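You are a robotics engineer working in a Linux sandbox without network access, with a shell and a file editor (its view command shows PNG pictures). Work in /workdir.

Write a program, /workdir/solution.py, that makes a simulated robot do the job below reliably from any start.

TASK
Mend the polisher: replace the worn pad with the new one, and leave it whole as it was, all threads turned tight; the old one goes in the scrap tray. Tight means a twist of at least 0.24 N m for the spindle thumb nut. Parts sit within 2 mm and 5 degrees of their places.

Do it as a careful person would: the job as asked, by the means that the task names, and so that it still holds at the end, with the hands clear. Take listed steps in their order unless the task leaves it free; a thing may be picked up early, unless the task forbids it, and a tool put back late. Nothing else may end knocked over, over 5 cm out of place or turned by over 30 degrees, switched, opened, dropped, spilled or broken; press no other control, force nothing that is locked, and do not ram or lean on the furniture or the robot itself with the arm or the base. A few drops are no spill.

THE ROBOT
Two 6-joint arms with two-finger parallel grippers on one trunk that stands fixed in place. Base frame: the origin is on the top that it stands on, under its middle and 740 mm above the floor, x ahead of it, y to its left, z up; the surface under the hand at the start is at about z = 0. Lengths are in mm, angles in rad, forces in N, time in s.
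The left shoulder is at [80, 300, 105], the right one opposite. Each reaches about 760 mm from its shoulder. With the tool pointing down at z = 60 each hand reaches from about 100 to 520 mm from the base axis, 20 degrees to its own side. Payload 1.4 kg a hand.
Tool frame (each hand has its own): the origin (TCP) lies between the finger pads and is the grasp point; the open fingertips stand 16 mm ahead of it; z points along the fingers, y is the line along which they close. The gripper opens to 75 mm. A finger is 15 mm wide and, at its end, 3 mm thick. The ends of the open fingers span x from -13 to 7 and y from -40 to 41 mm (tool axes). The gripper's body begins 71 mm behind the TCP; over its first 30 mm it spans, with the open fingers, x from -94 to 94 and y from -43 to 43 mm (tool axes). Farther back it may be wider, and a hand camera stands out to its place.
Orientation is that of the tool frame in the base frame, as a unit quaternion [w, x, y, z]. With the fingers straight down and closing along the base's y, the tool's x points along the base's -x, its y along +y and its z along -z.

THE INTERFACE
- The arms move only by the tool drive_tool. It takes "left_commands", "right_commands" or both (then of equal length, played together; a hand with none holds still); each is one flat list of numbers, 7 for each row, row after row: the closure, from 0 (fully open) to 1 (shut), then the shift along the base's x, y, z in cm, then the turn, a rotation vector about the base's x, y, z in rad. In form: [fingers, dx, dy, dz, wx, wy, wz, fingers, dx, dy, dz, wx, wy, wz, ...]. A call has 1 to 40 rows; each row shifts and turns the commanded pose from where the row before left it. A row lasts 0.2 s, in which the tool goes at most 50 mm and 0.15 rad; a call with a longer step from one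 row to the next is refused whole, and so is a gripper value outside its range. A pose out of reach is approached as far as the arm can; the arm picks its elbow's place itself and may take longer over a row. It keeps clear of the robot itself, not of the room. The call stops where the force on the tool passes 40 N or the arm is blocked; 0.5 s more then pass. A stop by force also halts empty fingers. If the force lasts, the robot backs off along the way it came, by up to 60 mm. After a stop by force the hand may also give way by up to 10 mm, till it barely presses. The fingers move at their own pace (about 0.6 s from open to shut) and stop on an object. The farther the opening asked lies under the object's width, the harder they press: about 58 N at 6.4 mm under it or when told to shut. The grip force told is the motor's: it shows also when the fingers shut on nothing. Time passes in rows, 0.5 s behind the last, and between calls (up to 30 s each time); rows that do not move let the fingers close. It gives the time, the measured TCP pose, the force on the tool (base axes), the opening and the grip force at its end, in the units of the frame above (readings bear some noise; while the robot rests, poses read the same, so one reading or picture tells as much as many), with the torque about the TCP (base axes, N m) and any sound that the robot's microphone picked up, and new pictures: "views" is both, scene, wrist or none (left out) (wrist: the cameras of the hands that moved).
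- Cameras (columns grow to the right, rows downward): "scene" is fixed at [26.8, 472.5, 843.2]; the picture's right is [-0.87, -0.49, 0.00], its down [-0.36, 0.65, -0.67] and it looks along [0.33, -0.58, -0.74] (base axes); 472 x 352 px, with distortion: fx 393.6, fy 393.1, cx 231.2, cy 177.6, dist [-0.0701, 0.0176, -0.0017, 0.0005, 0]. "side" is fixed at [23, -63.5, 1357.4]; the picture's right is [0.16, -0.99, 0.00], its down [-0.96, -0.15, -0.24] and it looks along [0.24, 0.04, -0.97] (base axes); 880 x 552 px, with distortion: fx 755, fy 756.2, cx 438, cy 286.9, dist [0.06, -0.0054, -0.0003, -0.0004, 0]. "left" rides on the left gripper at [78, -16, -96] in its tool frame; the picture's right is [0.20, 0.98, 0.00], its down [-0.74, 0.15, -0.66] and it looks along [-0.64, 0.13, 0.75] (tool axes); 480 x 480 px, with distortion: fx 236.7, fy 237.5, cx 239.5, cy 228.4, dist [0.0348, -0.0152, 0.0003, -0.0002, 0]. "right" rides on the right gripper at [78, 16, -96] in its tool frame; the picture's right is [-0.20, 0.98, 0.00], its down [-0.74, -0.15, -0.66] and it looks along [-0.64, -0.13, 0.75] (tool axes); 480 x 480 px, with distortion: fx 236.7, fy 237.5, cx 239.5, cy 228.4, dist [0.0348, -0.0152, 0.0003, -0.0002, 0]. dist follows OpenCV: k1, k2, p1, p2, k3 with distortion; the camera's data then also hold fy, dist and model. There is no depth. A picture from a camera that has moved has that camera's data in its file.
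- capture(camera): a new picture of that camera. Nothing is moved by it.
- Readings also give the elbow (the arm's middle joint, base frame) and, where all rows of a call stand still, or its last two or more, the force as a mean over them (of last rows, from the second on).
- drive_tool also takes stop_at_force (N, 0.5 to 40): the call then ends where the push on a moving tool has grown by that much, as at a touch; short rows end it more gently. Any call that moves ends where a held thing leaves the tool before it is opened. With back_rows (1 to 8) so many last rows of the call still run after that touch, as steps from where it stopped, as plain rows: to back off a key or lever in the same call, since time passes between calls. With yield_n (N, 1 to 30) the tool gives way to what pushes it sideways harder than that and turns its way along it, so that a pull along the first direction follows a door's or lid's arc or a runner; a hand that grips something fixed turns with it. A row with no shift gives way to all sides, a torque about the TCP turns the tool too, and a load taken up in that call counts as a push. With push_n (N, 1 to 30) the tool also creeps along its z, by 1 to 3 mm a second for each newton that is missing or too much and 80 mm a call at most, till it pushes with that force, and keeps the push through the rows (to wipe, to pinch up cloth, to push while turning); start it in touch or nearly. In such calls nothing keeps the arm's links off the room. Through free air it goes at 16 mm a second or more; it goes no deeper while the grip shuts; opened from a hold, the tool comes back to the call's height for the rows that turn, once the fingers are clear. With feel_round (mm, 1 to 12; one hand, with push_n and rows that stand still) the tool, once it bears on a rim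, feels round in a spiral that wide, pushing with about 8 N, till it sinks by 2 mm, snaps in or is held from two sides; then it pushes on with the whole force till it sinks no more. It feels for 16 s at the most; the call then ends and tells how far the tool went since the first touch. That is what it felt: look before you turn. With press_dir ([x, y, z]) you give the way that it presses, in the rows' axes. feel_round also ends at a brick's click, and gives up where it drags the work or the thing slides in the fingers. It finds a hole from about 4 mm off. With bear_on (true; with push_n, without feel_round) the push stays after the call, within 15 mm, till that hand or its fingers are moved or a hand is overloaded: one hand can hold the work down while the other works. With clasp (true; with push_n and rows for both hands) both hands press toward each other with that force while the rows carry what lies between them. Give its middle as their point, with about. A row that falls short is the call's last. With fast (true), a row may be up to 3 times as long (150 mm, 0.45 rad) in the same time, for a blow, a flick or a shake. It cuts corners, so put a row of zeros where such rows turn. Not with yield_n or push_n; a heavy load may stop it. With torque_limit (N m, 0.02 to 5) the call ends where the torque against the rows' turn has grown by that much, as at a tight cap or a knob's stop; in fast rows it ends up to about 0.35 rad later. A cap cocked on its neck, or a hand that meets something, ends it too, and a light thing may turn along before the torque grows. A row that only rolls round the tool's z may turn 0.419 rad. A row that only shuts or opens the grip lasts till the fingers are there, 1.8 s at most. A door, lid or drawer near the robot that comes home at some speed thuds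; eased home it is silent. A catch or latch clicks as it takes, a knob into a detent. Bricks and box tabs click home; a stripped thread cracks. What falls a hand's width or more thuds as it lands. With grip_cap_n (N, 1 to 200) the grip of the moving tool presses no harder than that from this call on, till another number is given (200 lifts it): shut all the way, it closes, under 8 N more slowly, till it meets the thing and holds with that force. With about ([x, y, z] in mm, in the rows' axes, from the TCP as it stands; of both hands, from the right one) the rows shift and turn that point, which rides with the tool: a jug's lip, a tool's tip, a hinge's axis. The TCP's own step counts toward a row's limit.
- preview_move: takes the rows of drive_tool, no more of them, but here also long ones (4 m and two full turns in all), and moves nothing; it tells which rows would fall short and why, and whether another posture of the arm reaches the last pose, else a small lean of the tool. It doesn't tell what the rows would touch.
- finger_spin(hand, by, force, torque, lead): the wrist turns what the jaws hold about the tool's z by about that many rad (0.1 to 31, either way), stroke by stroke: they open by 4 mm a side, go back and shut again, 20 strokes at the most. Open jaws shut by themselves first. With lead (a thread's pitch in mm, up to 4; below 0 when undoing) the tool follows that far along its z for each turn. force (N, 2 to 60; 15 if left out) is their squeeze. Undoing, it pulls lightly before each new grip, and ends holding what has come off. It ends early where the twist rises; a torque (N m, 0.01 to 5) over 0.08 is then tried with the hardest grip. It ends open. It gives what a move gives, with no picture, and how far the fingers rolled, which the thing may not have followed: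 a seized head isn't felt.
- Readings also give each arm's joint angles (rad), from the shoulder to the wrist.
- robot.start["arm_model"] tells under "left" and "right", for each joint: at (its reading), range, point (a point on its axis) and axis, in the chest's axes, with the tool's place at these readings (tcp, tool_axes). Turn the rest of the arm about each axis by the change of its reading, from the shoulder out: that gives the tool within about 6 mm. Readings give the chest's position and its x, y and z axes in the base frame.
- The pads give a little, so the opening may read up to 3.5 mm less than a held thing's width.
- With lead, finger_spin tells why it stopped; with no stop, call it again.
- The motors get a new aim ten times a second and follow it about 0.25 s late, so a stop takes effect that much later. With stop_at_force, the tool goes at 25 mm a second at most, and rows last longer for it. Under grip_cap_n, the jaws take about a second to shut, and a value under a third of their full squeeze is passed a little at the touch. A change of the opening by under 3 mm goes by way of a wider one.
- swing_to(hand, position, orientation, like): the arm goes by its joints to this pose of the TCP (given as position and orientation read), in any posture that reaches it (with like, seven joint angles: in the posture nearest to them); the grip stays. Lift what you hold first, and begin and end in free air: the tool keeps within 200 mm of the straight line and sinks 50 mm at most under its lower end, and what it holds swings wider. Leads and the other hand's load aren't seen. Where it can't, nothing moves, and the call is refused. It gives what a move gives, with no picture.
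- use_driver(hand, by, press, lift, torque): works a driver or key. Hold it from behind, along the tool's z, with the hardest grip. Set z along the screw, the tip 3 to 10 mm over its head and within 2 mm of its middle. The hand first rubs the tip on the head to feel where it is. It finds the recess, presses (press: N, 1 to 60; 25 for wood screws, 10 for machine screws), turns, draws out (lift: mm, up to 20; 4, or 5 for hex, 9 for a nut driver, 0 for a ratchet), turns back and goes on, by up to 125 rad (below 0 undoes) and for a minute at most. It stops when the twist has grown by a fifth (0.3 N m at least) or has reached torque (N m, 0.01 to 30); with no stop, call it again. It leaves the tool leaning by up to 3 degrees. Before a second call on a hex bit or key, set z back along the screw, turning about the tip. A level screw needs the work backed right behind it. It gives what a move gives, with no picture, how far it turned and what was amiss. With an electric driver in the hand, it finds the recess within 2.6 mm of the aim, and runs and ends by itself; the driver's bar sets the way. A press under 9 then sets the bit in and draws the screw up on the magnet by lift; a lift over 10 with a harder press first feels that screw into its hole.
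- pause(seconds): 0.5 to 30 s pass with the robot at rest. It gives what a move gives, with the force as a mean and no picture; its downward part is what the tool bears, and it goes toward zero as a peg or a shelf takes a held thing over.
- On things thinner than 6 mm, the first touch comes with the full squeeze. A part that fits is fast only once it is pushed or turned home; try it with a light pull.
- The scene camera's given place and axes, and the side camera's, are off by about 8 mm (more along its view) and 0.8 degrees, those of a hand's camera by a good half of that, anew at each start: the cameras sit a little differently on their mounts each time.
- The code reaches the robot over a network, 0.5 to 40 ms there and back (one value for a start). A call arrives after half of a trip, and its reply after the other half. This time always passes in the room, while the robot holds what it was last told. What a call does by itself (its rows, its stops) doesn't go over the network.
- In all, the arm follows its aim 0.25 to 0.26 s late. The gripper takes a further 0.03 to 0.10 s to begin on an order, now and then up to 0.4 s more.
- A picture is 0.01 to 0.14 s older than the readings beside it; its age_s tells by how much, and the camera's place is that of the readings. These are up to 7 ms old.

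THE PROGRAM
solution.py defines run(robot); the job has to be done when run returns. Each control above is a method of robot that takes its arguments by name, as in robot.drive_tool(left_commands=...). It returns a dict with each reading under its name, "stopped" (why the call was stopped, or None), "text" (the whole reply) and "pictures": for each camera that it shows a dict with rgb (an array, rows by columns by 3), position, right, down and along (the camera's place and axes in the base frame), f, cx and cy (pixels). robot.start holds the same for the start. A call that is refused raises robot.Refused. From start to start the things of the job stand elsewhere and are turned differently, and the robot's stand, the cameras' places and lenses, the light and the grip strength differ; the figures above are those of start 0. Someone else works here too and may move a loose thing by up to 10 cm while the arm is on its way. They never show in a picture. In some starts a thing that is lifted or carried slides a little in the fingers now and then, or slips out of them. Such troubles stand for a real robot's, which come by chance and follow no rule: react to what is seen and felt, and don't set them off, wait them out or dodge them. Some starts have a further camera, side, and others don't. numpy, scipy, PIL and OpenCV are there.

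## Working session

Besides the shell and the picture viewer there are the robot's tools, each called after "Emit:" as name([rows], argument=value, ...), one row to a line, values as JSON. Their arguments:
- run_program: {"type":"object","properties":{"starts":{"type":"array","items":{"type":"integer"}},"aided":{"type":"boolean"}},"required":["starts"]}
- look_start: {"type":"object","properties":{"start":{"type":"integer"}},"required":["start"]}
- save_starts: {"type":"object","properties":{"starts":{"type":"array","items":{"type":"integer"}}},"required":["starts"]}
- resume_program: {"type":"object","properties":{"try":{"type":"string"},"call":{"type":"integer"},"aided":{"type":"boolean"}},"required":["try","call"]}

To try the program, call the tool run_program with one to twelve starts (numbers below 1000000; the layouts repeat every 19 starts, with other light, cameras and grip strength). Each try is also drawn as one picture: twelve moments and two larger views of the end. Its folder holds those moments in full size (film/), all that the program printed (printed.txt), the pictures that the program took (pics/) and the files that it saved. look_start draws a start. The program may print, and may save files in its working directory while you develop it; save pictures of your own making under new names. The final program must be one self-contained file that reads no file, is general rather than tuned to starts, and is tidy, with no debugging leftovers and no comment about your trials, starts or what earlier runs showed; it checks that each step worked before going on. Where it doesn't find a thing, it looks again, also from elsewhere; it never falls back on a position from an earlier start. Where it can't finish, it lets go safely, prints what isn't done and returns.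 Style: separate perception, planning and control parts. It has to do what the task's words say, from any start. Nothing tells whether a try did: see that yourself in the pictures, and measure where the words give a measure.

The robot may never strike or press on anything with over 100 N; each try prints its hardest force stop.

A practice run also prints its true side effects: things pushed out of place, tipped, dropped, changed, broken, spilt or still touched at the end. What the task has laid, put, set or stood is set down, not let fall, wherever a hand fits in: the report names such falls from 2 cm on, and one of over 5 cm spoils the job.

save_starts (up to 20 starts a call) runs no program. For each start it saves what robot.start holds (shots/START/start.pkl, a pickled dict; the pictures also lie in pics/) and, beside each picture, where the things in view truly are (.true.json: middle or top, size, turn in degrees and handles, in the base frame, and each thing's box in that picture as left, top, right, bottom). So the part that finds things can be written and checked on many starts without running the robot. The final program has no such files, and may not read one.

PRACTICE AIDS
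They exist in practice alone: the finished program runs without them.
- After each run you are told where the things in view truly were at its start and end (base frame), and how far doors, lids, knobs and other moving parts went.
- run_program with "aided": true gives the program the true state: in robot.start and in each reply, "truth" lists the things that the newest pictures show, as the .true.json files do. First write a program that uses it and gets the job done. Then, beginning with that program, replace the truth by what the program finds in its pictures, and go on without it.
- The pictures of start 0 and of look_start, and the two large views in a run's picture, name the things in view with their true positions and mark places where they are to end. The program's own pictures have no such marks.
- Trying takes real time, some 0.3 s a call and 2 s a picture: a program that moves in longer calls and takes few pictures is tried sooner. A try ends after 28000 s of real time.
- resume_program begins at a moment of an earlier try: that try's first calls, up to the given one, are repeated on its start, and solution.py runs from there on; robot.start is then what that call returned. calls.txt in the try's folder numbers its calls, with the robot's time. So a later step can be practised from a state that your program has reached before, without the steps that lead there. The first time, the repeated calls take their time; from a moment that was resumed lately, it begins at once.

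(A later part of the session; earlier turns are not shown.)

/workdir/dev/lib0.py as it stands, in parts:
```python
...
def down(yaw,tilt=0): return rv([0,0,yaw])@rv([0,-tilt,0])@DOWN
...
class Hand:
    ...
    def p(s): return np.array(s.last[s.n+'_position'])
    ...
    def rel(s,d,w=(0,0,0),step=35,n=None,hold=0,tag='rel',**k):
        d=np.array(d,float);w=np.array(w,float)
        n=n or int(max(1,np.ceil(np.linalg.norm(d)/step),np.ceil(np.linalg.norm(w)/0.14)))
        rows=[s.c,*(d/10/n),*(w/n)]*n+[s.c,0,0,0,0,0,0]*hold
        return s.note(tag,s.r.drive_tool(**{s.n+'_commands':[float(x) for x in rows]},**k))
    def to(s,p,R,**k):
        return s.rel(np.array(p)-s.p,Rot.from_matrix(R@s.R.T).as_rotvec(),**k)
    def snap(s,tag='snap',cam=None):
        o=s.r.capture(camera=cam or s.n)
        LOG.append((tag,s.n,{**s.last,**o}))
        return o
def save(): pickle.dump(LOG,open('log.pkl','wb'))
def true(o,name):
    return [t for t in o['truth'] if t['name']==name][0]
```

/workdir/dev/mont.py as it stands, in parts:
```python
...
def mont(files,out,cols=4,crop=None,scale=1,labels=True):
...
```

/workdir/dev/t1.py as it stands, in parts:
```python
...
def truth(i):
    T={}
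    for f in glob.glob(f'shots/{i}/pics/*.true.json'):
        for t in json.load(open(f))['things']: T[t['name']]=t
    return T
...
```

```bash
cd /workdir; cat dev/kin.py dev/lib0.py dev/t1.py dev/mont.py; cat solution.py; nproc; free -g
```

```text
import numpy as np, pickle
from scipy.spatial.transform import Rotation as Rot
class Chain:
    def __init__(s, start, hand):
        m=start['arm_model'][hand]
        s.idx=[i for i,a in enumerate(m['axis']) if np.linalg.norm(a)>0.5]
        s.at=np.array(m['at'])[s.idx]; s.rng=np.array(m['range'])[s.idx]
        s.pt=np.array(m['point'])[s.idx]+np.array([0,0,105.])
        s.ax=np.array(m['axis'])[s.idx]; s.ax/=np.linalg.norm(s.ax,axis=1)[:,None]
        s.tcp=np.array(m['tcp'])+np.array([0,0,105.]); s.R=Rot.from_matrix(np.array(m['tool_axes']).T).as_matrix()
    def fk(s,q,full=False):
        R=np.eye(3); t=np.zeros(3); P=[];A=[]
        for i in range(6):
            P.append(R@s.pt[i]+t);A.append(R@s.ax[i])
            Ri=Rot.from_rotvec(s.ax[i]*(q[i]-s.at[i])).as_matrix()
            t=t+R@(s.pt[i]-Ri@s.pt[i]); R=R@Ri
        if full: return R@s.tcp+t,R@s.R,np.array(P),np.array(A)
        return R@s.tcp+t,R@s.R
    def ik(s,p,R,q0=None):
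        q=s.at.copy() if q0 is None else q0.copy()
        for it in range(60):
            pp,RR,P,A=s.fk(q,True)
            e=np.r_[p-pp,200*Rot.from_matrix(R@RR.T).as_rotvec()]
            if np.linalg.norm(e)<0.05: break
            J=np.vstack([np.cross(A,pp-P).T,200*A.T])
            d=J.T@np.linalg.solve(J@J.T+25*np.eye(6),e)
            q=np.clip(q+d*min(1,0.4/np.abs(d).max()),s.rng[:,0],s.rng[:,1])
        return q,np.linalg.norm(e)
DOWN=np.diag([-1.,1,-1])
def down(yaw): return Rot.from_rotvec([0,0,yaw]).as_matrix()@DOWN
import numpy as np, pickle, time
from scipy.spatial.transform import Rotation as Rot
DOWN=np.diag([-1.,1,-1])
def rv(v): return Rot.from_rotvec(v).as_matrix()
def down(yaw,tilt=0): return rv([0,0,yaw])@rv([0,-tilt,0])@DOWN
def quat(q): return Rot.from_quat([q[1],q[2],q[3],q[0]]).as_matrix()
LOG=[]
class Hand:
    def __init__(s,robot,name):
        s.r=robot;s.n=name;s.last=robot.start;s.c=0.
    def note(s,tag,o):
        s.last=o
        LOG.append((tag,s.n,{k:v for k,v in o.items() if k!='arm_model'}))
        print(f"{tag} t={o['time_s']} p={o[s.n+'_position']} tilt={np.round(np.degrees(s.R[:,2][:2]),2)} F={o[s.n+'_ft_force']} M={o[s.n+'_moment']} w={o[s.n+'_width']} g={o[s.n+'_gripper_force']} q={o[s.n+'_joint angles']} stop={o['stopped']}")
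        return o
    @property
    def p(s): return np.array(s.last[s.n+'_position'])
    @property
    def R(s): return quat(s.last[s.n+'_orientation'])
    def rel(s,d,w=(0,0,0),step=35,n=None,hold=0,tag='rel',**k):
        d=np.array(d,float);w=np.array(w,float)
        n=n or int(max(1,np.ceil(np.linalg.norm(d)/step),np.ceil(np.linalg.norm(w)/0.14)))
        rows=[s.c,*(d/10/n),*(w/n)]*n+[s.c,0,0,0,0,0,0]*hold
        return s.note(tag,s.r.drive_tool(**{s.n+'_commands':[float(x) for x in rows]},**k))
    def to(s,p,R,**k):
        return s.rel(np.array(p)-s.p,Rot.from_matrix(R@s.R.T).as_rotvec(),**k)
    def snap(s,tag='snap',cam=None):
        o=s.r.capture(camera=cam or s.n)
        LOG.append((tag,s.n,{**s.last,**o}))
        return o
def save(): pickle.dump(LOG,open('log.pkl','wb'))
def true(o,name):
    return [t for t in o['truth'] if t['name']==name][0]
import sys; sys.path.insert(0,'dev')
from kin import *
import json,glob
def truth(i):
    T={}
    for f in glob.glob(f'shots/{i}/pics/*.true.json'):
        for t in json.load(open(f))['things']: T[t['name']]=t
    return T
if __name__=='__main__':
  for i in range(19):
    s=pickle.load(open(f'shots/{i}/start.pkl','rb')); T=truth(i)
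    o=f'{i:2d} '
    for name,z in (('spindle polisher',110),('spindle polisher',145),('new pad',25),('scrap tray',55)):
      for h in ('left','right'):
        c=Chain(s,h); p=np.array(T[name]['centre']);p[2]=z
        b=np.arctan2(p[1]-c.pt[0][1],p[0]-c.pt[0][0])
        ok=''
        for r in (-105,-70,-35,0,35,70,105):
            q,e=c.ik(p,down(b+np.radians(r)))
            ok+='#' if e<0.5 else '.'
        o+=f'{h[0]}{np.hypot(*(p-c.pt[0])[:2]):4.0f} {ok} '
      o+='| '
    print(o, T['polisher leaflet']['centre'][0]-96-T['spindle polisher']['centre'][0])
import sys
from PIL import Image, ImageDraw
def mont(files,out,cols=4,crop=None,scale=1,labels=True):
    ims=[]
    for f in files:
        im=Image.open(f).convert('RGB') if isinstance(f,str) else Image.fromarray(f)
        if crop: im=im.crop(crop)
        if scale!=1: im=im.resize((int(im.width*scale),int(im.height*scale)),Image.BICUBIC)
        if labels and isinstance(f,str): ImageDraw.Draw(im).text((2,2),'/'.join(f.split('/')[-3::2]),fill=(255,0,255))
        ims.append(im)
    w=max(i.width for i in ims);h=max(i.height for i in ims)
    W=Image.new('RGB',(min(cols,len(ims))*w,-(-len(ims)//cols)*h))
    for j,im in enumerate(ims): W.paste(im,((j%cols)*w,(j//cols)*h))
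    W.save(out)
import numpy as np, pickle, time
from scipy.spatial.transform import Rotation as Rot
DOWN=np.diag([-1.,1,-1])
def rv(v): return Rot.from_rotvec(v).as_matrix()
def down(yaw,tilt=0): return rv([0,0,yaw])@rv([0,-tilt,0])@DOWN
def quat(q): return Rot.from_quat([q[1],q[2],q[3],q[0]]).as_matrix()
LOG=[]
class Hand:
    def __init__(s,robot,name):
        s.r=robot;s.n=name;s.last=robot.start;s.c=0.
    def note(s,tag,o):
        s.last=o
        LOG.append((tag,s.n,{k:v for k,v in o.items() if k!='arm_model'}))
        print(f"{tag} t={o['time_s']} p={o[s.n+'_position']} tilt={np.round(np.degrees(s.R[:,2][:2]),2)} F={o[s.n+'_ft_force']} M={o[s.n+'_moment']} w={o[s.n+'_width']} g={o[s.n+'_gripper_force']} q={o[s.n+'_joint angles']} stop={o['stopped']}")
        return o
    @property
    def p(s): return np.array(s.last[s.n+'_position'])
    @property
    def R(s): return quat(s.last[s.n+'_orientation'])
    def rel(s,d,w=(0,0,0),step=35,n=None,hold=0,tag='rel',**k):
        d=np.array(d,float);w=np.array(w,float)
        n=n or int(max(1,np.ceil(np.linalg.norm(d)/step),np.ceil(np.linalg.norm(w)/0.14)))
        rows=[s.c,*(d/10/n),*(w/n)]*n+[s.c,0,0,0,0,0,0]*hold
        return s.note(tag,s.r.drive_tool(**{s.n+'_commands':[float(x) for x in rows]},**k))
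    def to(s,p,R,**k):
        return s.rel(np.array(p)-s.p,Rot.from_matrix(R@s.R.T).as_rotvec(),**k)
    def snap(s,tag='snap',cam=None):
        o=s.r.capture(camera=cam or s.n)
        LOG.append((tag,s.n,{**s.last,**o}))
        return o
def save(): pickle.dump(LOG,open('log.pkl','wb'))
def true(o,name):
    return [t for t in o['truth'] if t['name']==name][0]
import numpy as np, cv2, pickle
from scipy.spatial.transform import Rotation as Rot
from scipy.ndimage import map_coordinates, gaussian_filter1d
from scipy.optimize import least_squares
def rv(v): return Rot.from_rotvec(v).as_matrix()
def quat(q): return Rot.from_quat([q[1],q[2],q[3],q[0]]).as_matrix()
class View:
    def __init__(s,pic):
        s.rgb=pic['rgb'].astype(np.float32); s.f=np.array([pic['f'],pic.get('fy',pic['f'])]); s.c=np.array([pic['cx'],pic['cy']]); s.d=np.array(pic['dist'],float)
        s.R=Rot.from_matrix(np.array([pic['right'],pic['down'],pic['along']]).T).as_matrix(); s.C=np.array(pic['position'],float)
    def pix(s,Q):
        x=Q[...,0]/Q[...,2];y=Q[...,1]/Q[...,2];r2=x*x+y*y;k1,k2,p1,p2,k3=s.d
        g=1+r2*(k1+r2*(k2+r2*k3))
        return np.stack([x*g+2*p1*x*y+p2*(r2+2*x*x),y*g+p1*(r2+2*y*y)+2*p2*x*y],-1)*s.f+s.c
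    def rays(s,uv):
        K=np.array([[s.f[0],0,s.c[0]],[0,s.f[1],s.c[1]],[0,0,1]])
        n=cv2.undistortPoints(np.asarray(uv,float).reshape(-1,1,2),K,s.d).reshape(-1,2)
        return np.c_[n,np.ones(len(n))]
def box_outline(C,half,H,r,n=24):
    """silhouette points + outward normals of rounded box seen from C (box frame)"""
    a=half-r; P=[];N=[];G=[]
    V=np.array([[x,y,z] for x in(-a,a) for y in(-a,a) for z in (r,H-r)])
    for i in range(8):
        for j in range(i+1,8):
            d=V[j]-V[i]
            if np.count_nonzero(d)!=1: continue
            L=np.linalg.norm(d);u=d/L
            w=C-V[i];w=w-u*(w@u);D=np.linalg.norm(w);w/=D;v=np.cross(u,w)
            for sg in(1,-1):
                nn=w*r/D+sg*v*np.sqrt(1-(r/D)**2)
                if (V@nn).max()<=V[i]@nn+1e-6:
                    m=max(3,int(n*L/120)); t=(np.arange(m)+.5)/m
                    P.append(V[i]+np.outer(t,d)+r*nn);N.append(np.tile(nn,(m,1)));G+= [i*8+j]*m
    return np.vstack(P),np.vstack(N),np.array(G)
def ring(r,z,n=48):
    t=np.arange(n)*2*np.pi/n;N=np.c_[np.cos(t),np.sin(t),0*t]
    return N*r+[0,0,z],N,np.c_[-np.sin(t),np.cos(t),0*t]
def edge(ch,uv,n,reach,sign=-1):
    s=np.arange(-reach-2,reach+2.01,.5); t=np.c_[-n[:,1],n[:,0]]
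    pr=0
    for o in(-1.5,0,1.5):
        q=uv[:,None]+s[None,:,None]*n[:,None]+o*t[:,None]
        pr=pr+map_coordinates(ch,[q[...,1],q[...,0]],order=1,mode='nearest')/3
    g=sign*gaussian_filter1d(pr,1.5,axis=1,order=1)*2
    k=g[:,4:-4].argmax(1)+4;i=np.arange(len(k));a,b,c=g[i,k-1],g[i,k],g[i,k+1]
    off=s[k]+.5*np.clip(.5*(a-c)/np.minimum(a-2*b+c,-1e-6),-1,1)
    ok=(k>4)&(k<len(s)-5)&(uv>3).all(1)&(uv[:,0]<ch.shape[1]-4)&(uv[:,1]<ch.shape[0]-4)
    return off,b*ok
def green(v): return v.rgb[...,1]-.5*(v.rgb[...,0]+v.rgb[...,2])
FV=np.array([(-41.4,1.17,-25),(-7.7,0,16),(5.34,0,16),(5.34,2.77,16),(5.54,7.48,-11.06),(5.61,20.34,-41.93)]);CNT=[14,5,2,12,8]
def fpts(w):
    P=[];T=[];sg=[]
    for s in(-1,1):
        U=FV*[1,s,1]+[0,s*w/2,0]
        for k,n in enumerate(CNT):
            t=np.linspace(.15,.85,n) if n>2 else np.array([.4,.6])
            P.append(U[k]+np.outer(t,U[k+1]-U[k]));T.append(np.tile((U[k+1]-U[k])/np.linalg.norm(U[k+1]-U[k]),(n,1)));sg+=[s]*n
    return np.vstack(P),np.vstack(T),np.array(sg)
def calib(o,h):
    v=View(o['pictures'][h]);Rt=quat(o[h+'_orientation']);pt=np.array(o[h+'_position'])
    R0=Rt.T@v.R;C0=Rt.T@(v.C-pt);P,T,sg=fpts(o[h+'_width']);ch=v.rgb.max(2)
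    def proj(x):
        R=rv(x[3:]/100)@R0;C=C0+x[:3]
        uv=v.pix((P-C)@R);t=v.pix((P+.1*T-C)@R)-uv;t/=np.linalg.norm(t,axis=1)[:,None]
        return uv,np.c_[t[:,1],-t[:,0]]*sg[:,None]
    g=cv2.GaussianBlur(np.log(ch+10),(0,0),1.5);best=-1e9
    for dz in np.arange(-15,16,3):
        x=np.r_[R0[:,2]*dz,0,0,0];uv,n=proj(x)
        sh=np.stack(np.meshgrid(np.arange(-26,27,1.5),np.arange(-26,27,1.5)),-1).reshape(-1,1,2)
        a=uv+sh+3*n;b=uv+sh-3*n
        wt=np.tile(np.repeat([1,2,4,1,0],CNT),2)
        sc=(np.clip(map_coordinates(g,[a[...,1],a[...,0]],order=1)-map_coordinates(g,[b[...,1],b[...,0]],order=1),-.5,.5)*wt).sum(1)
        if sc.max()>best:
            best=sc.max();X=np.r_[x[:3]-R0[:,:2]@sh[sc.argmax(),0]*130/v.f[0],0,0,0]
    for reach in(8,5,3,2):
        uv,n=proj(X);off,w=edge(ch,uv,n,reach,1);U=uv+n*off[:,None]
        f=lambda x:np.r_[((proj(x)[0]-U)*n).sum(1)*(w>5)/.3,x/[4,4,4,.45,.45,.45]]
        X=least_squares(f,X,loss='cauchy',f_scale=reach/2).x
    print('calib',h,np.round(X,2))
    return rv(X[3:]/100)@R0,C0+X[:3]
def fitbox(v,R,C,H=50,r=6,rc=34,reaches=(20,14,8,4,3,2,2)):
    ch=green(v)
    for reach in reaches:
        P,N,G=box_outline(C,65,H,r)
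        uv=v.pix((P-C)@R)
        Nc=N@R; n=Nc[:,:2]/np.linalg.norm(Nc[:,:2],axis=1)[:,None]
        off,w=edge(ch,uv,n,reach)
        P2,N2,T2=ring(rc,H); uv2=v.pix((P2-C)@R);t=v.pix((P2+.1*T2-C)@R)-uv2;t/=np.linalg.norm(t,axis=1)[:,None];n2=np.c_[-t[:,1],t[:,0]]
        n2*=np.sign(((uv2-uv2.mean(0))*n2).sum(1))[:,None]
        off2,w2=edge(ch,uv2,n2,reach,1); w2*=(N2@(C/np.linalg.norm(C[:2]))>-0.1)
        PP=np.r_[P,P2];U=np.r_[uv+n*off[:,None],uv2+n2*off2[:,None]];nn=np.r_[n,n2];W=np.r_[w,w2]>3
        f=lambda x:np.r_[((v.pix((PP-C-x[:3])@(rv(x[3:]/200)@R))-U)*nn).sum(1)[W],x*.02]
        o=least_squares(f,np.zeros(6),loss='cauchy',f_scale=max(.3,reach/8))
        C=C+o.x[:3];R=rv(o.x[3:]/200)@R
    return R,C,(abs(o.fun[:-6])<.7).sum()
class VHand(Hand):
    def __init__(s,robot,name):
        super().__init__(robot,name)
        s.mR,s.mC=calib(robot.start,name); s.dR=np.eye(3); s.dp=np.zeros(3)
    @property
    def tp(s): return s.p+s.dp
    @property
    def tR(s): return s.dR@s.R
    def see(s,tag='see'):
        o=s.snap(tag);t=true(o,'spindle polisher');Rb=rv([0,0,np.radians(t['yaw'])]);pb=np.array(t['centre'])*[1,1,0]
        v=View(o['pictures'][s.n])
        R,C,n=fitbox(v,Rb.T@s.tR@s.mR,Rb.T@(s.tp+s.tR@s.mC-pb))
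        Rt=Rb@R@s.mR.T;pt=pb+Rb@C-Rt@s.mC
        s.dR=Rt@s.R.T;s.dp=pt-s.p;s.pb=pb
        print('   see',tag,'n',n,'rel',np.round(pt-pb,1),'tilt',np.round(np.degrees(Rt[:2,2]),1),'dp',np.round(s.dp,1),'dR',np.round(np.degrees(Rot.from_matrix(s.dR).as_rotvec()),1),'box',t['centre'],t['yaw'],[(x['name'][-5:],x['centre'],x['yaw'],x['tilt']) for x in o['truth'] if x['name'] in('spindle thumb nut','clamp flange','worn pad')])
    def tto(s,p,R,**k):
        return s.rel(np.array(p)-s.tp,Rot.from_matrix(R@s.tR.T).as_rotvec(),**k)
def run(robot):
    c=np.array(true(robot.start,'spindle polisher')['centre'])*[1,1,0]
    H={n:VHand(robot,n) for n in('right','left')}
    for n,h in H.items():
        sy=300 if n=='left' else -300
        b=np.arctan2(c[1]-sy,c[0]-60)
        h.to([230,sy*.85,190],down(b*.5,.4))
        h.to(c+[0,0,185],down(b,.35)); h.snap()
        for r,t,z in((0,.3,150),(1.2,.3,150),(0,.3,165),(-1.2,.3,150),(-.6,0,145),(0,.55,175)):
            h.to(c+[0,0,z],down(b+r,t),hold=1); h.snap()
        h.to([200,sy*.9,200],down(b,.5)); h.snap('survey')
    r,l=H['right'],H['left']
    l.to([230,230,260],down(-np.pi/2,.9)); 
    for yaw in (0,np.pi/2,2.5):
        r.to([230,-80,160],down(yaw,0)); r.snap('grip','left')
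    save()
2
               total        used        free      shared  buff/cache   available
Mem:               3           0           3           0           0           3
Swap:              0           0           0
```

```bash
cd /workdir; python -c "
import sys; sys.path.insert(0,'dev')
from mont import mont
mont(['start0/pics/000_scene.png','start0/pics/000_side.png'],'pics/m.png',2,scale=1.0)
from t1 import truth
for k,v in truth(0).items(): print(k,{a:b for a,b in v.items() if a not in ('box','name')})
"; ls runs/004_start1 runs/004_start1/pics | head -40
```

```text
spindle polisher {'centre': [217.0, 41.0, 58.0], 'size': [130.0, 130.0, 116.0], 'yaw': -70.0, 'tilt': 0, 'foot_top_z': [0.0, 116.0]}
new pad {'centre': [335.0, -90.0, 21.0], 'size': [52.0, 52.0, 25.0], 'yaw': -70.0, 'tilt': 0, 'foot_top_z': [8.0, 33.0]}
clamp flange {'centre': [217.0, 41.0, 97.0], 'size': [36.0, 36.0, 9.0], 'yaw': -70.0, 'tilt': 0, 'foot_top_z': [93.0, 102.0]}
spindle thumb nut {'centre': [217.0, 41.0, 109.0], 'size': [32.0, 32.0, 14.0], 'yaw': -70.0, 'tilt': 0, 'foot_top_z': [102.0, 116.0]}
worn pad {'centre': [217.0, 41.0, 81.0], 'size': [52.0, 52.0, 25.0], 'yaw': -70.0, 'tilt': 0, 'foot_top_z': [68.0, 93.0]}
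scrap {'top': [475.0, 79.0, 4.0], 'size': [114.0, 104.0], 'yaw': 65.0}
yellow plug {'centre': [380.0, -305.0, 7.0], 'size': [14.0, 14.0, 50.0], 'yaw': 90.0, 'tilt': 90, 'foot_top_z': [0.0, 14.0]}
red plug {'centre': [380.0, -240.0, 7.0], 'size': [14.0, 14.0, 50.0], 'yaw': 90.0, 'tilt': 90, 'foot_top_z': [0.0, 14.0]}
blue plug {'centre': [380.0, -370.0, 7.0], 'size': [14.0, 14.0, 50.0], 'yaw': 90.0, 'tilt': 90, 'foot_top_z': [0.0, 14.0]}
pad board {'centre': [335.0, -90.0, 4.0], 'size': [100.0, 100.0, 8.0], 'yaw': -70.0, 'tilt': 0, 'foot_top_z': [0.0, 8.0]}
scrap tray {'centre': [475.0, 79.0, 15.0], 'size': [120.0, 110.0, 30.0], 'yaw': 65.0, 'tilt': 0, 'foot_top_z': [0.0, 30.0]}
wiring chart {'centre': [641.0, -470.0, 303.0], 'size': [420.0, 193.0, 265.0], 'yaw': -90.0, 'tilt': 0, 'foot_top_z': [170.0, 435.0]}
polisher leaflet {'centre': [641.0, 33.0, 303.0], 'size': [420.0, 193.0, 265.0], 'yaw': -90.0, 'tilt': 0, 'foot_top_z': [170.0, 435.0]}
runs/004_start1:
calls.txt
film
film.png
log.pkl
pics
printed.txt
solution.py

runs/004_start1/pics:
000_left.json
000_left.png
000_right.json
000_right.png
000_scene.json
000_scene.png
000_side.json
000_side.png
003_right.json
003_right.png
006_right.json
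006_right.png
013_right.json
013_right.png
023_right.json
023_right.png
033_right.json
033_right.png
043_right.json
043_right.png
053_right.json
053_right.png
063_right.json
063_right.png
073_right.json
073_right.png
083_right.json
083_right.png
093_right.json
093_right.png
```

View /workdir/pics/m.png

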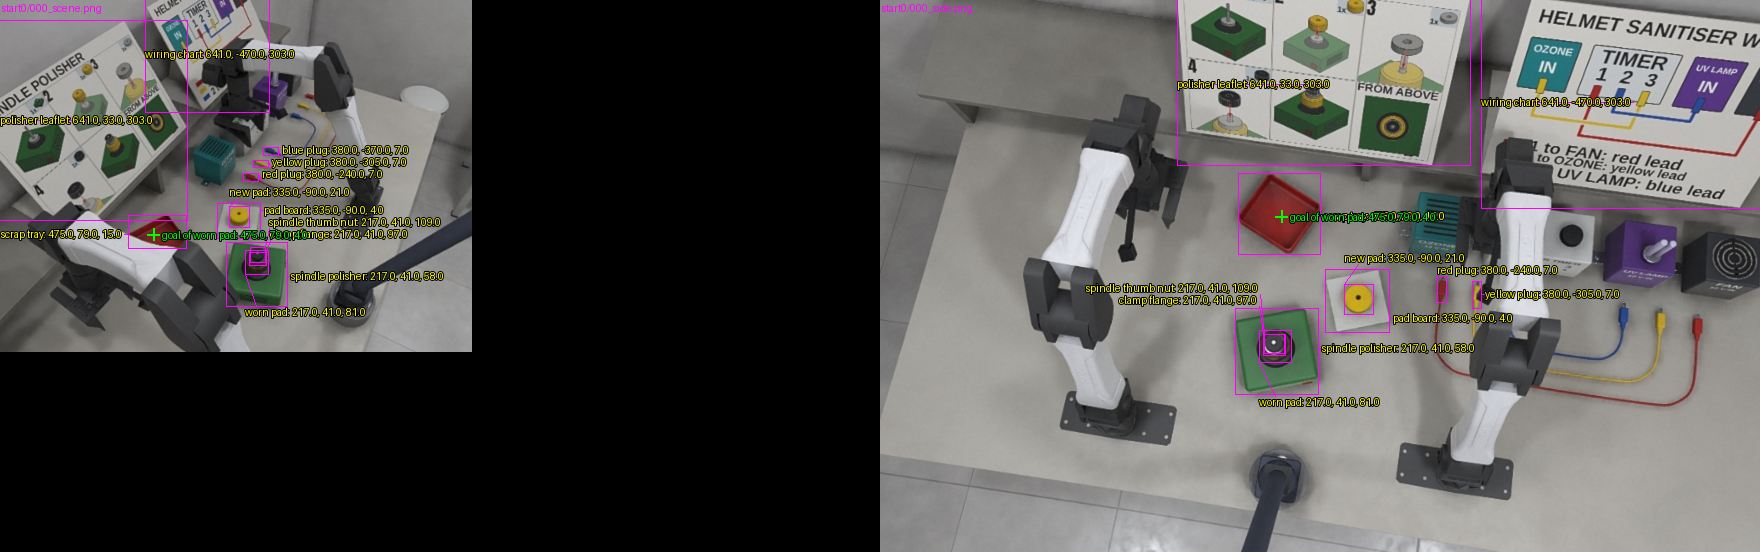

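```bash
cd /workdir; python -c "
import sys,pickle; sys.path.insert(0,'dev')
from mont import mont
ims=[pickle.load(open(f'shots/{i}/start.pkl','rb'))['pictures']['side']['rgb'] for i in range(19)]
mont(ims,'pics/m.png',4,crop=(100,60,780,552),scale=.7)
from t1 import truth
for i in range(19):
    T=truth(i);print(i,[(n[:8],T[n]['centre'][:2],T[n]['yaw']) for n in ('spindle polisher','new pad','scrap tray')],T['polisher leaflet']['centre'][:2],[T[n]['centre'][:2] for n in T if 'red' in n])
"
```

```text
0 [('spindle ', [217.0, 41.0], -70.0), ('new pad', [335.0, -90.0], -70.0), ('scrap tr', [475.0, 79.0], 65.0)] [641.0, 33.0] [[380.0, -240.0]]
1 [('spindle ', [171.0, 17.0], -91.0), ('new pad', [143.0, -131.0], -91.0), ('scrap tr', [315.0, 160.0], -90.0)] [497.0, -72.0] [[230.0, -290.0]]
2 [('spindle ', [310.0, -19.0], -114.0), ('new pad', [227.0, -144.0], -114.0), ('scrap tr', [315.0, 160.0], -90.0)] [491.0, 31.0] [[230.0, -290.0]]
3 [('spindle ', [168.0, 0.0], -98.0), ('new pad', [238.0, -146.0], -87.0), ('scrap tr', [315.0, 160.0], -90.0)] [493.0, -40.0] [[230.0, -290.0]]
4 [('spindle ', [323.0, -98.0], -84.0), ('new pad', [216.0, -240.0], -94.0), ('scrap tr', [315.0, 110.0], -90.0)] [491.0, -78.0] [[230.0, -340.0]]
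5 [('spindle ', [284.0, -20.0], -105.0), ('new pad', [320.0, -208.0], -93.0), ('scrap tr', [415.0, 160.0], -90.0)] [596.0, -71.0] [[330.0, -290.0]]
6 [('spindle ', [255.0, -23.0], -94.0), ('new pad', [219.0, -169.0], -94.0), ('scrap tr', [365.0, 160.0], -90.0)] [545.0, -71.0] [[280.0, -290.0]]
7 [('spindle ', [284.0, -147.0], -95.0), ('new pad', [247.0, -292.0], -95.0), ('scrap tr', [365.0, 60.0], -90.0)] [540.0, -138.0] [[280.0, -390.0]]
8 [('spindle ', [175.0, -99.0], -84.0), ('new pad', [255.0, -223.0], -73.0), ('scrap tr', [315.0, 60.0], -90.0)] [501.0, -159.0] [[230.0, -390.0]]
9 [('spindle ', [230.0, -5.0], -88.0), ('new pad', [315.0, -152.0], -83.0), ('scrap tr', [415.0, 160.0], -90.0)] [593.0, -44.0] [[330.0, -290.0]]
10 [('spindle ', [287.0, 131.0], -43.0), ('new pad', [321.0, -121.0], -94.0), ('scrap tr', [465.0, 110.0], -90.0)] [642.0, -90.0] [[380.0, -340.0]]
11 [('spindle ', [182.0, 105.0], -79.0), ('new pad', [185.0, -45.0], -79.0), ('scrap tr', [265.0, 260.0], -90.0)] [447.0, 59.0] [[180.0, -190.0]]
12 [('spindle ', [195.0, -29.0], -72.0), ('new pad', [321.0, -137.0], -72.0), ('scrap tr', [471.0, -35.0], -8.0)] [644.0, -81.0] [[380.0, -340.0]]
13 [('spindle ', [319.0, 43.0], -118.0), ('new pad', [229.0, -77.0], -118.0), ('scrap tr', [365.0, 210.0], -90.0)] [549.0, 3.0] [[280.0, -240.0]]
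14 [('spindle ', [177.0, -16.0], -116.0), ('new pad', [216.0, -189.0], -98.0), ('scrap tr', [315.0, 160.0], -90.0)] [500.0, -44.0] [[230.0, -290.0]]
15 [('spindle ', [239.0, -37.0], -88.0), ('new pad', [219.0, -186.0], -88.0), ('scrap tr', [315.0, 110.0], -90.0)] [495.0, -94.0] [[230.0, -340.0]]
16 [('spindle ', [399.0, -16.0], -115.0), ('new pad', [314.0, -140.0], -115.0), ('scrap tr', [415.0, 160.0], -90.0)] [598.0, -63.0] [[330.0, -290.0]]
17 [('spindle ', [254.0, 3.0], -113.0), ('new pad', [245.0, -184.0], -111.0), ('scrap tr', [415.0, 160.0], -90.0)] [598.0, -59.0] [[330.0, -290.0]]
18 [('spindle ', [150.0, 2.0], -92.0), ('new pad', [236.0, -170.0], -81.0), ('scrap tr', [328.0, 14.0], -165.0)] [492.0, -72.0] [[230.0, -290.0]]
```

View /workdir/pics/m.png

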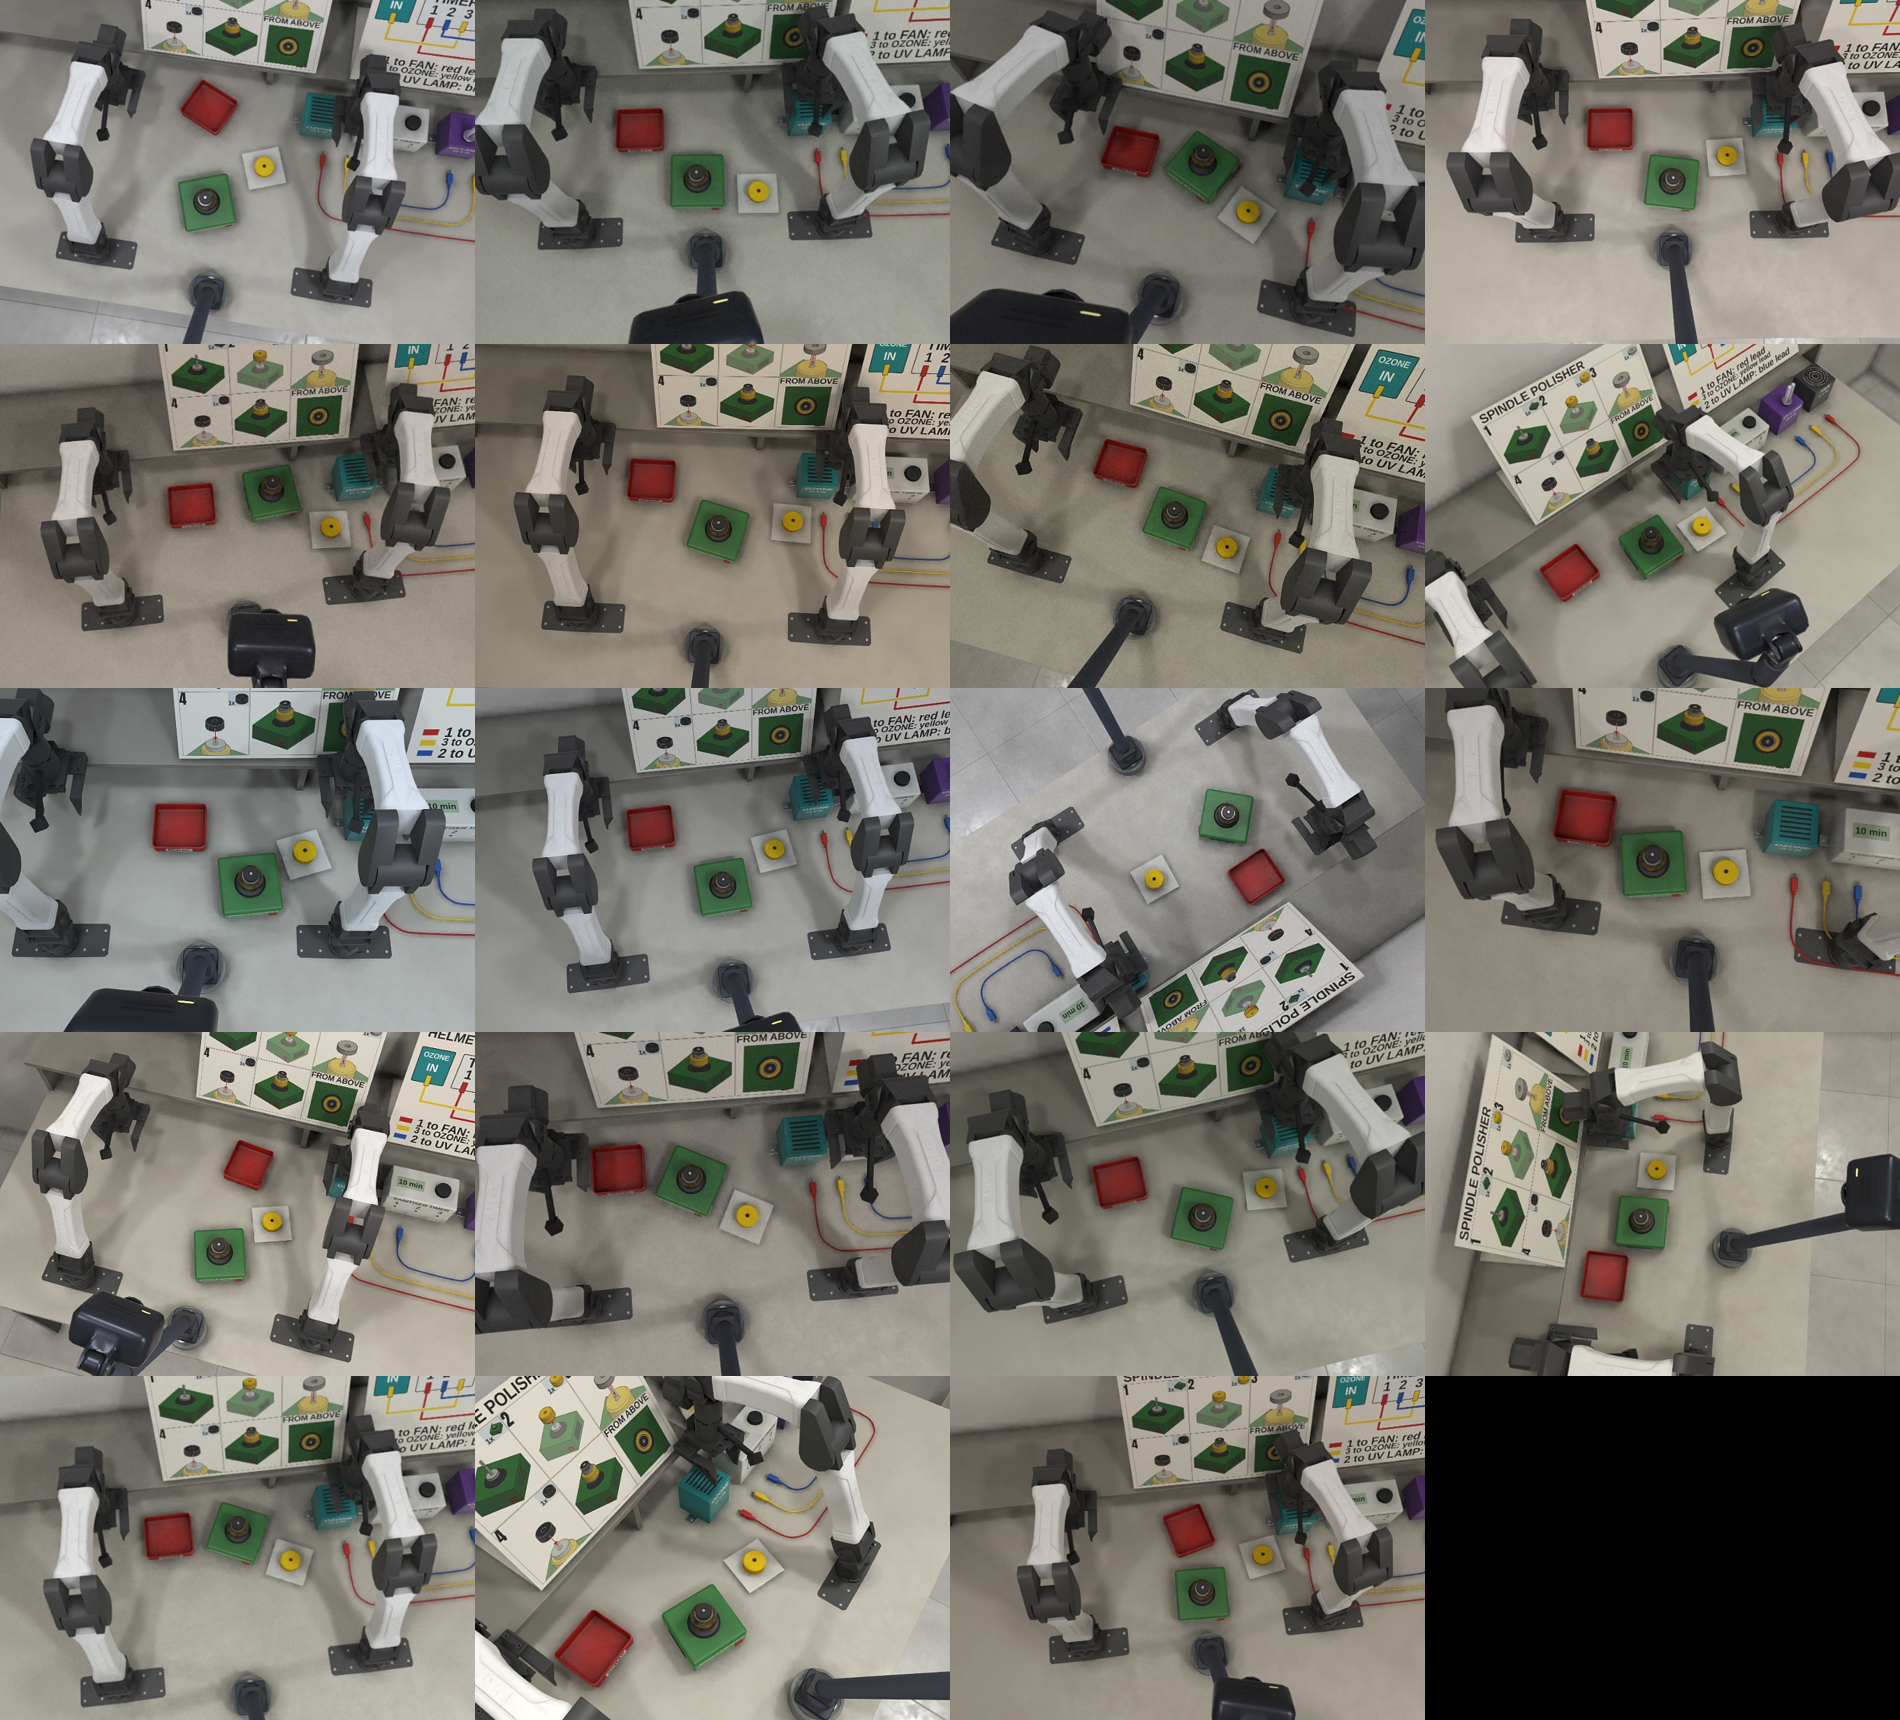

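```bash
cd /workdir; cat dev/e3.py; cat runs/004_start1/calls.txt | cut -c1-120 | tail -45; grep see runs/004_start1/printed.txt | cut -c1-400 | tail -4; tail -12 runs/004_start1/printed.txt | cut -c1-250
```

```text
def run(robot):
    h=VHand(robot,'right')
    c=np.array(true(robot.start,'spindle polisher')['centre'])*[1,1,0]
    b=np.arctan2(c[1]+300,c[0]-60)
    h.rel([-30,0,30])
    h.to(c+[0,0,155],down(b)); h.see()
    h.c=0.3
    h.tto(c+[0,0,140],down(b)); h.see()
    dp,dR=h.dp,h.dR
    z=121
    A=1.5
    for k in range(30):
        h.tto(c+[0,0,z],down(b-A),tag='back'); h.tto(c+[0,0,z],down(b-A),tag='fix')
        h.c=1; h.rel([0,0,0],n=1,grip_cap_n=30 if k else 60,tag='grip')
        z0=h.p[2]
        h.rel([0,0,1],[0,0,2*A],tag='turn')
        h.rel([0,0,8],hold=2,tag='pull')
        z1=h.p[2]
        h.see();h.dp,h.dR=dp,dR
        if z1-z0>7.5: break
        z=121+[t for t in LOG[-1][2]['truth'] if 'nut' in t['name']][0]['centre'][2]-109
        h.rel([0,0,-9],tag='relax')
        h.c=.35; h.rel([0,0,0],n=1,tag='open')
    save()
71 132.0 s drive_tool
72 133.6 s drive_tool
73 138.5 s drive_tool
74 139.7 s drive_tool
75 139.7 s capture
76 140.6 s drive_tool
77 141.9 s drive_tool
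78 146.9 s drive_tool
79 147.6 s drive_tool
80 149.0 s drive_tool
81 153.9 s drive_tool
82 155.1 s drive_tool
83 155.1 s capture
84 156.0 s drive_tool
85 157.0 s drive_tool
86 161.9 s drive_tool
87 162.8 s drive_tool
88 164.1 s drive_tool
89 169.1 s drive_tool
90 170.2 s drive_tool
91 170.2 s capture
92 171.2 s drive_tool
93 173.0 s drive_tool
94 177.9 s drive_tool
95 178.7 s drive_tool
96 180.0 s drive_tool
97 184.9 s drive_tool
98 186.1 s drive_tool
99 186.1 s capture
100 187.0 s drive_tool
101 187.9 s drive_tool
102 192.9 s drive_tool
103 193.7 s drive_tool
104 195.1 s drive_tool
105 200.0 s drive_tool
106 201.2 s drive_tool
107 201.2 s capture
108 202.1 s drive_tool
109 203.1 s drive_tool
110 208.0 s drive_tool
111 208.8 s drive_tool
112 210.3 s drive_tool
113 213.2 s drive_tool
114 214.3 s drive_tool
115 214.4 s capture
   see see n 105 rel [  1.6  -0.3 126.2] tilt [-0.7 -3.4] dp [ 3.1 -4.  -1.9] dR [-1.  -0.3 -0.8] box [171.0, 17.0, 58.0] -91.0 [('lange', [171.0, 17.0, 98.0], -91.0, 0), ('b nut', [171.0, 17.0, 115.0], -17.0, 0), ('n pad', [171.0, 17.0, 81.0], -91.0, 0)]
   see see n 107 rel [  2.7  -0.6 127.4] tilt [ 0.2 -3.3] dp [ 3.  -3.5 -1.5] dR [-1.2 -0.6 -0.5] box [171.0, 17.0, 58.0] -91.0 [('lange', [171.0, 17.0, 98.0], -91.0, 0), ('b nut', [171.0, 17.0, 116.0], 153.0, 0), ('n pad', [171.0, 17.0, 81.0], -91.0, 0)]
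   see see n 92 rel [  2.6   0.8 133.5] tilt [-0.4 -3.4] dp [ 3.1 -3.8 -1.1] dR [-1.4 -0.4 -0.4] box [171.0, 17.0, 58.0] -91.0 [('lange', [171.0, 17.0, 98.0], -91.0, 0), ('b nut', [171.0, 18.0, 122.0], -37.0, 3), ('n pad', [171.0, 17.0, 81.0], -91.0, 0)]
   see see n 97 rel [  6.7  17.9 141.6] tilt [0.8 4.7] dp [-0.3 -4.6 -1. ] dR [-0.9 -0.  -0.1] box [171.0, 17.0, 58.0] -91.0 [('lange', [171.0, 17.0, 98.0], -91.0, 0), ('b nut', [171.0, 17.0, 116.0], -40.0, 0), ('n pad', [171.0, 17.0, 81.0], -91.0, 0)]
grip t=195.1 p=[168.7, 20.6, 127.6] tilt=[0.39 1.22] F=[-1.0, -1.4, -0.2] M=[0.28, -0.09, -0.03] w=30.4 g=29.1 q=[1.114, 0.255, 0.0, 1.525, 1.339, 1.567, 1.377] stop=None
turn t=200.0 p=[170.2, 21.0, 129.4] tilt=[-0.8  -2.17] F=[-0.3, -0.3, -1.0] M=[-0.01, -0.07, -0.06] w=30.4 g=28.6 q=[1.363, 0.321, 0.0, 1.433, 1.426, 1.564, -1.367] stop=None
pull t=201.2 p=[170.5, 21.6, 134.6] tilt=[-0.76 -1.95] F=[-0.5, -0.2, -1.0] M=[-0.01, -0.01, -0.02] w=30.4 g=28.6 q=[1.365, 0.321, 0.0, 1.412, 1.443, 1.564, -1.367] stop=None
   see see n 92 rel [  2.6   0.8 133.5] tilt [-0.4 -3.4] dp [ 3.1 -3.8 -1.1] dR [-1.4 -0.4 -0.4] box [171.0, 17.0, 58.0] -91.0 [('lange', [171.0, 17.0, 98.0], -91.0, 0), ('b nut', [171.0, 18.0, 122.0], -37.0, 3), ('n pad', [171.0, 17.0, 81.0], -91.0,
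relax t=202.1 p=[170.5, 21.1, 129.0] tilt=[-0.62 -1.86] F=[1.4, 1.3, 1.3] M=[-0.02, 0.04, -0.01] w=30.8 g=30.2 q=[1.365, 0.316, 0.0, 1.443, 1.415, 1.567, -1.365] stop=None
open t=203.1 p=[170.3, 20.9, 128.7] tilt=[-0.71 -1.72] F=[0.8, 0.2, 1.8] M=[-0.05, 0.0, 0.0] w=48.6 g=0.0 q=[1.365, 0.314, 0.0, 1.447, 1.414, 1.566, -1.365] stop=None
back t=208.0 p=[168.2, 22.8, 134.5] tilt=[-0.24 -1.93] F=[-1.8, -1.6, -1.2] M=[0.04, 0.02, 0.05] w=48.6 g=0.1 q=[1.126, 0.318, 0.0, 1.417, 1.438, 1.581, 1.375] stop=None
fix t=208.8 p=[169.9, 20.9, 135.2] tilt=[0.76 1.4 ] F=[0.3, 2.0, 1.2] M=[-0.09, 0.0, -0.01] w=48.6 g=0.0 q=[1.114, 0.257, 0.0, 1.494, 1.365, 1.573, 1.374] stop=None
grip t=210.3 p=[170.0, 20.1, 134.0] tilt=[0.28 1.23] F=[-0.5, 1.2, -0.1] M=[-0.24, -0.09, -0.02] w=30.8 g=26.4 q=[1.11, 0.257, 0.0, 1.499, 1.363, 1.567, 1.372] stop=None
turn t=213.2 p=[177.4, 40.7, 135.2] tilt=[0.74 5.64] F=[-0.1, 0.4, 0.0] M=[0.0, 0.05, 0.04] w=0.0 g=8.0 q=[1.218, 0.433, 0.0, 1.243, 1.368, 1.548, 0.08] stop=stopped in row 12 (right hand): the held thing left the tool; the commanded pose is now the 
pull t=214.3 p=[178.0, 39.5, 142.6] tilt=[0.74 5.63] F=[-1.9, -1.3, -1.0] M=[0.09, 0.0, -0.01] w=0.0 g=38.5 q=[1.216, 0.435, 0.0, 1.211, 1.4, 1.548, 0.079] stop=None
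   see see n 97 rel [  6.7  17.9 141.6] tilt [0.8 4.7] dp [-0.3 -4.6 -1. ] dR [-0.9 -0.  -0.1] box [171.0, 17.0, 58.0] -91.0 [('lange', [171.0, 17.0, 98.0], -91.0, 0), ('b nut', [171.0, 17.0, 116.0], -40.0, 0), ('n pad', [171.0, 17.0, 81.0], -91.0, 0
```

```bash
cd /workdir; cat > dev/e5.py <<'EOF'
def T(o,n):
    t=true(o,n); return np.array(t['centre']),t['tilt']
def run(robot):
    h=Hand(robot,'right'); h.c=1
    h.last=robot.pause(seconds=.5)
    c=np.array([171.,17,0]); b=np.arctan2(c[1]+300,c[0]-60)
    def look(tag):
        o=h.snap(tag); print('  ',tag,[(x['name'][-5:],x['centre'],x['tilt']) for x in o['truth'] if x['name'] in('spindle thumb nut','clamp flange','worn pad','new pad')]); return o
    D=lambda p,t=0:down(np.arctan2(p[1]+300,p[0]-60),t)
    h.rel([0,0,22],tag='lift'); look('nutup')
    P1=np.array([262,-70,0.]);P2=np.array([250,-135,0.]);P3=np.array([290,0,0.])
    h.to(P1+[0,0,150],D(P1)); look('nutcarry')
    h.to(P1+[0,0,35],D(P1)); look('nutlow')
    h.rel([0,0,-25],step=3,stop_at_force=5,tag='touch'); look('nuttouch')
    h.c=0.2; h.rel([0,0,0],n=1,tag='open'); h.rel([0,0,40]); look('nutdown')
    h.to(P1+[0,0,150],D(P1)); look('nutfar')
    off=np.array([-2.5,3.5,1.5])
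    h.to(c+off+[0,0,150],down(b)); h.to(c+off+[0,0,140],down(b)); look('flange')
    h.to(c+off+[0,0,110.5],down(b)); h.to(c+off+[0,0,110.5],down(b)); look('flange_low')
    h.c=1; h.rel([0,0,0],n=1,grip_cap_n=20,tag='grip'); look('flange_grip')
    h.rel([0,0,40],step=10,tag='lift'); look('flange_up')
    h.to(P2+[0,0,150],D(P2)); h.to(P2+[0,0,35],D(P2)); look('fl_low')
    h.rel([0,0,-25],step=3,stop_at_force=5,tag='touch'); look('fl_touch')
    h.c=0.; h.rel([0,0,0],n=1,tag='open'); h.rel([0,0,40]); look('fl_down')
    h.to(P2+[0,0,150],D(P2)); look('fl_far')
    h.to(c+off+[0,0,150],down(b)); h.to(c+off+[0,0,130],down(b)); look('pad')
    h.to(c+off+[0,0,88],down(b)); h.to(c+off+[0,0,88],down(b)); look('pad_low')
    h.c=1; h.rel([0,0,0],n=1,grip_cap_n=20,tag='grip'); look('pad_grip')
    h.rel([0,0,60],step=10,tag='lift'); look('pad_up')
    h.to(P3+[0,0,150],D(P3)); look('pad_carry'); h.to(P3+[0,0,40],D(P3)); look('pad_low')
    h.rel([0,0,-30],step=3,stop_at_force=5,tag='touch'); look('pad_touch')
    h.c=0.; h.rel([0,0,0],n=1,tag='open'); h.rel([0,0,40]); look('pad_down')
    h.to(P3+[0,0,150],D(P3))
    h.to(c+off+[0,0,150],down(b)); look('bare'); h.to(c+off+[0,0,115],down(b)); look('bare2')
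    h.to(c+off+[0,0,140],down(b))
    N=np.array([143,-131,0.])
    h.to(N+[0,0,140],down(b)); look('new0'); h.to(N+off+[0,0,70],down(b)); look('new1')
    save()
EOF
cat dev/lib0.py dev/e5.py > solution.py
```

```text
(no output)
```

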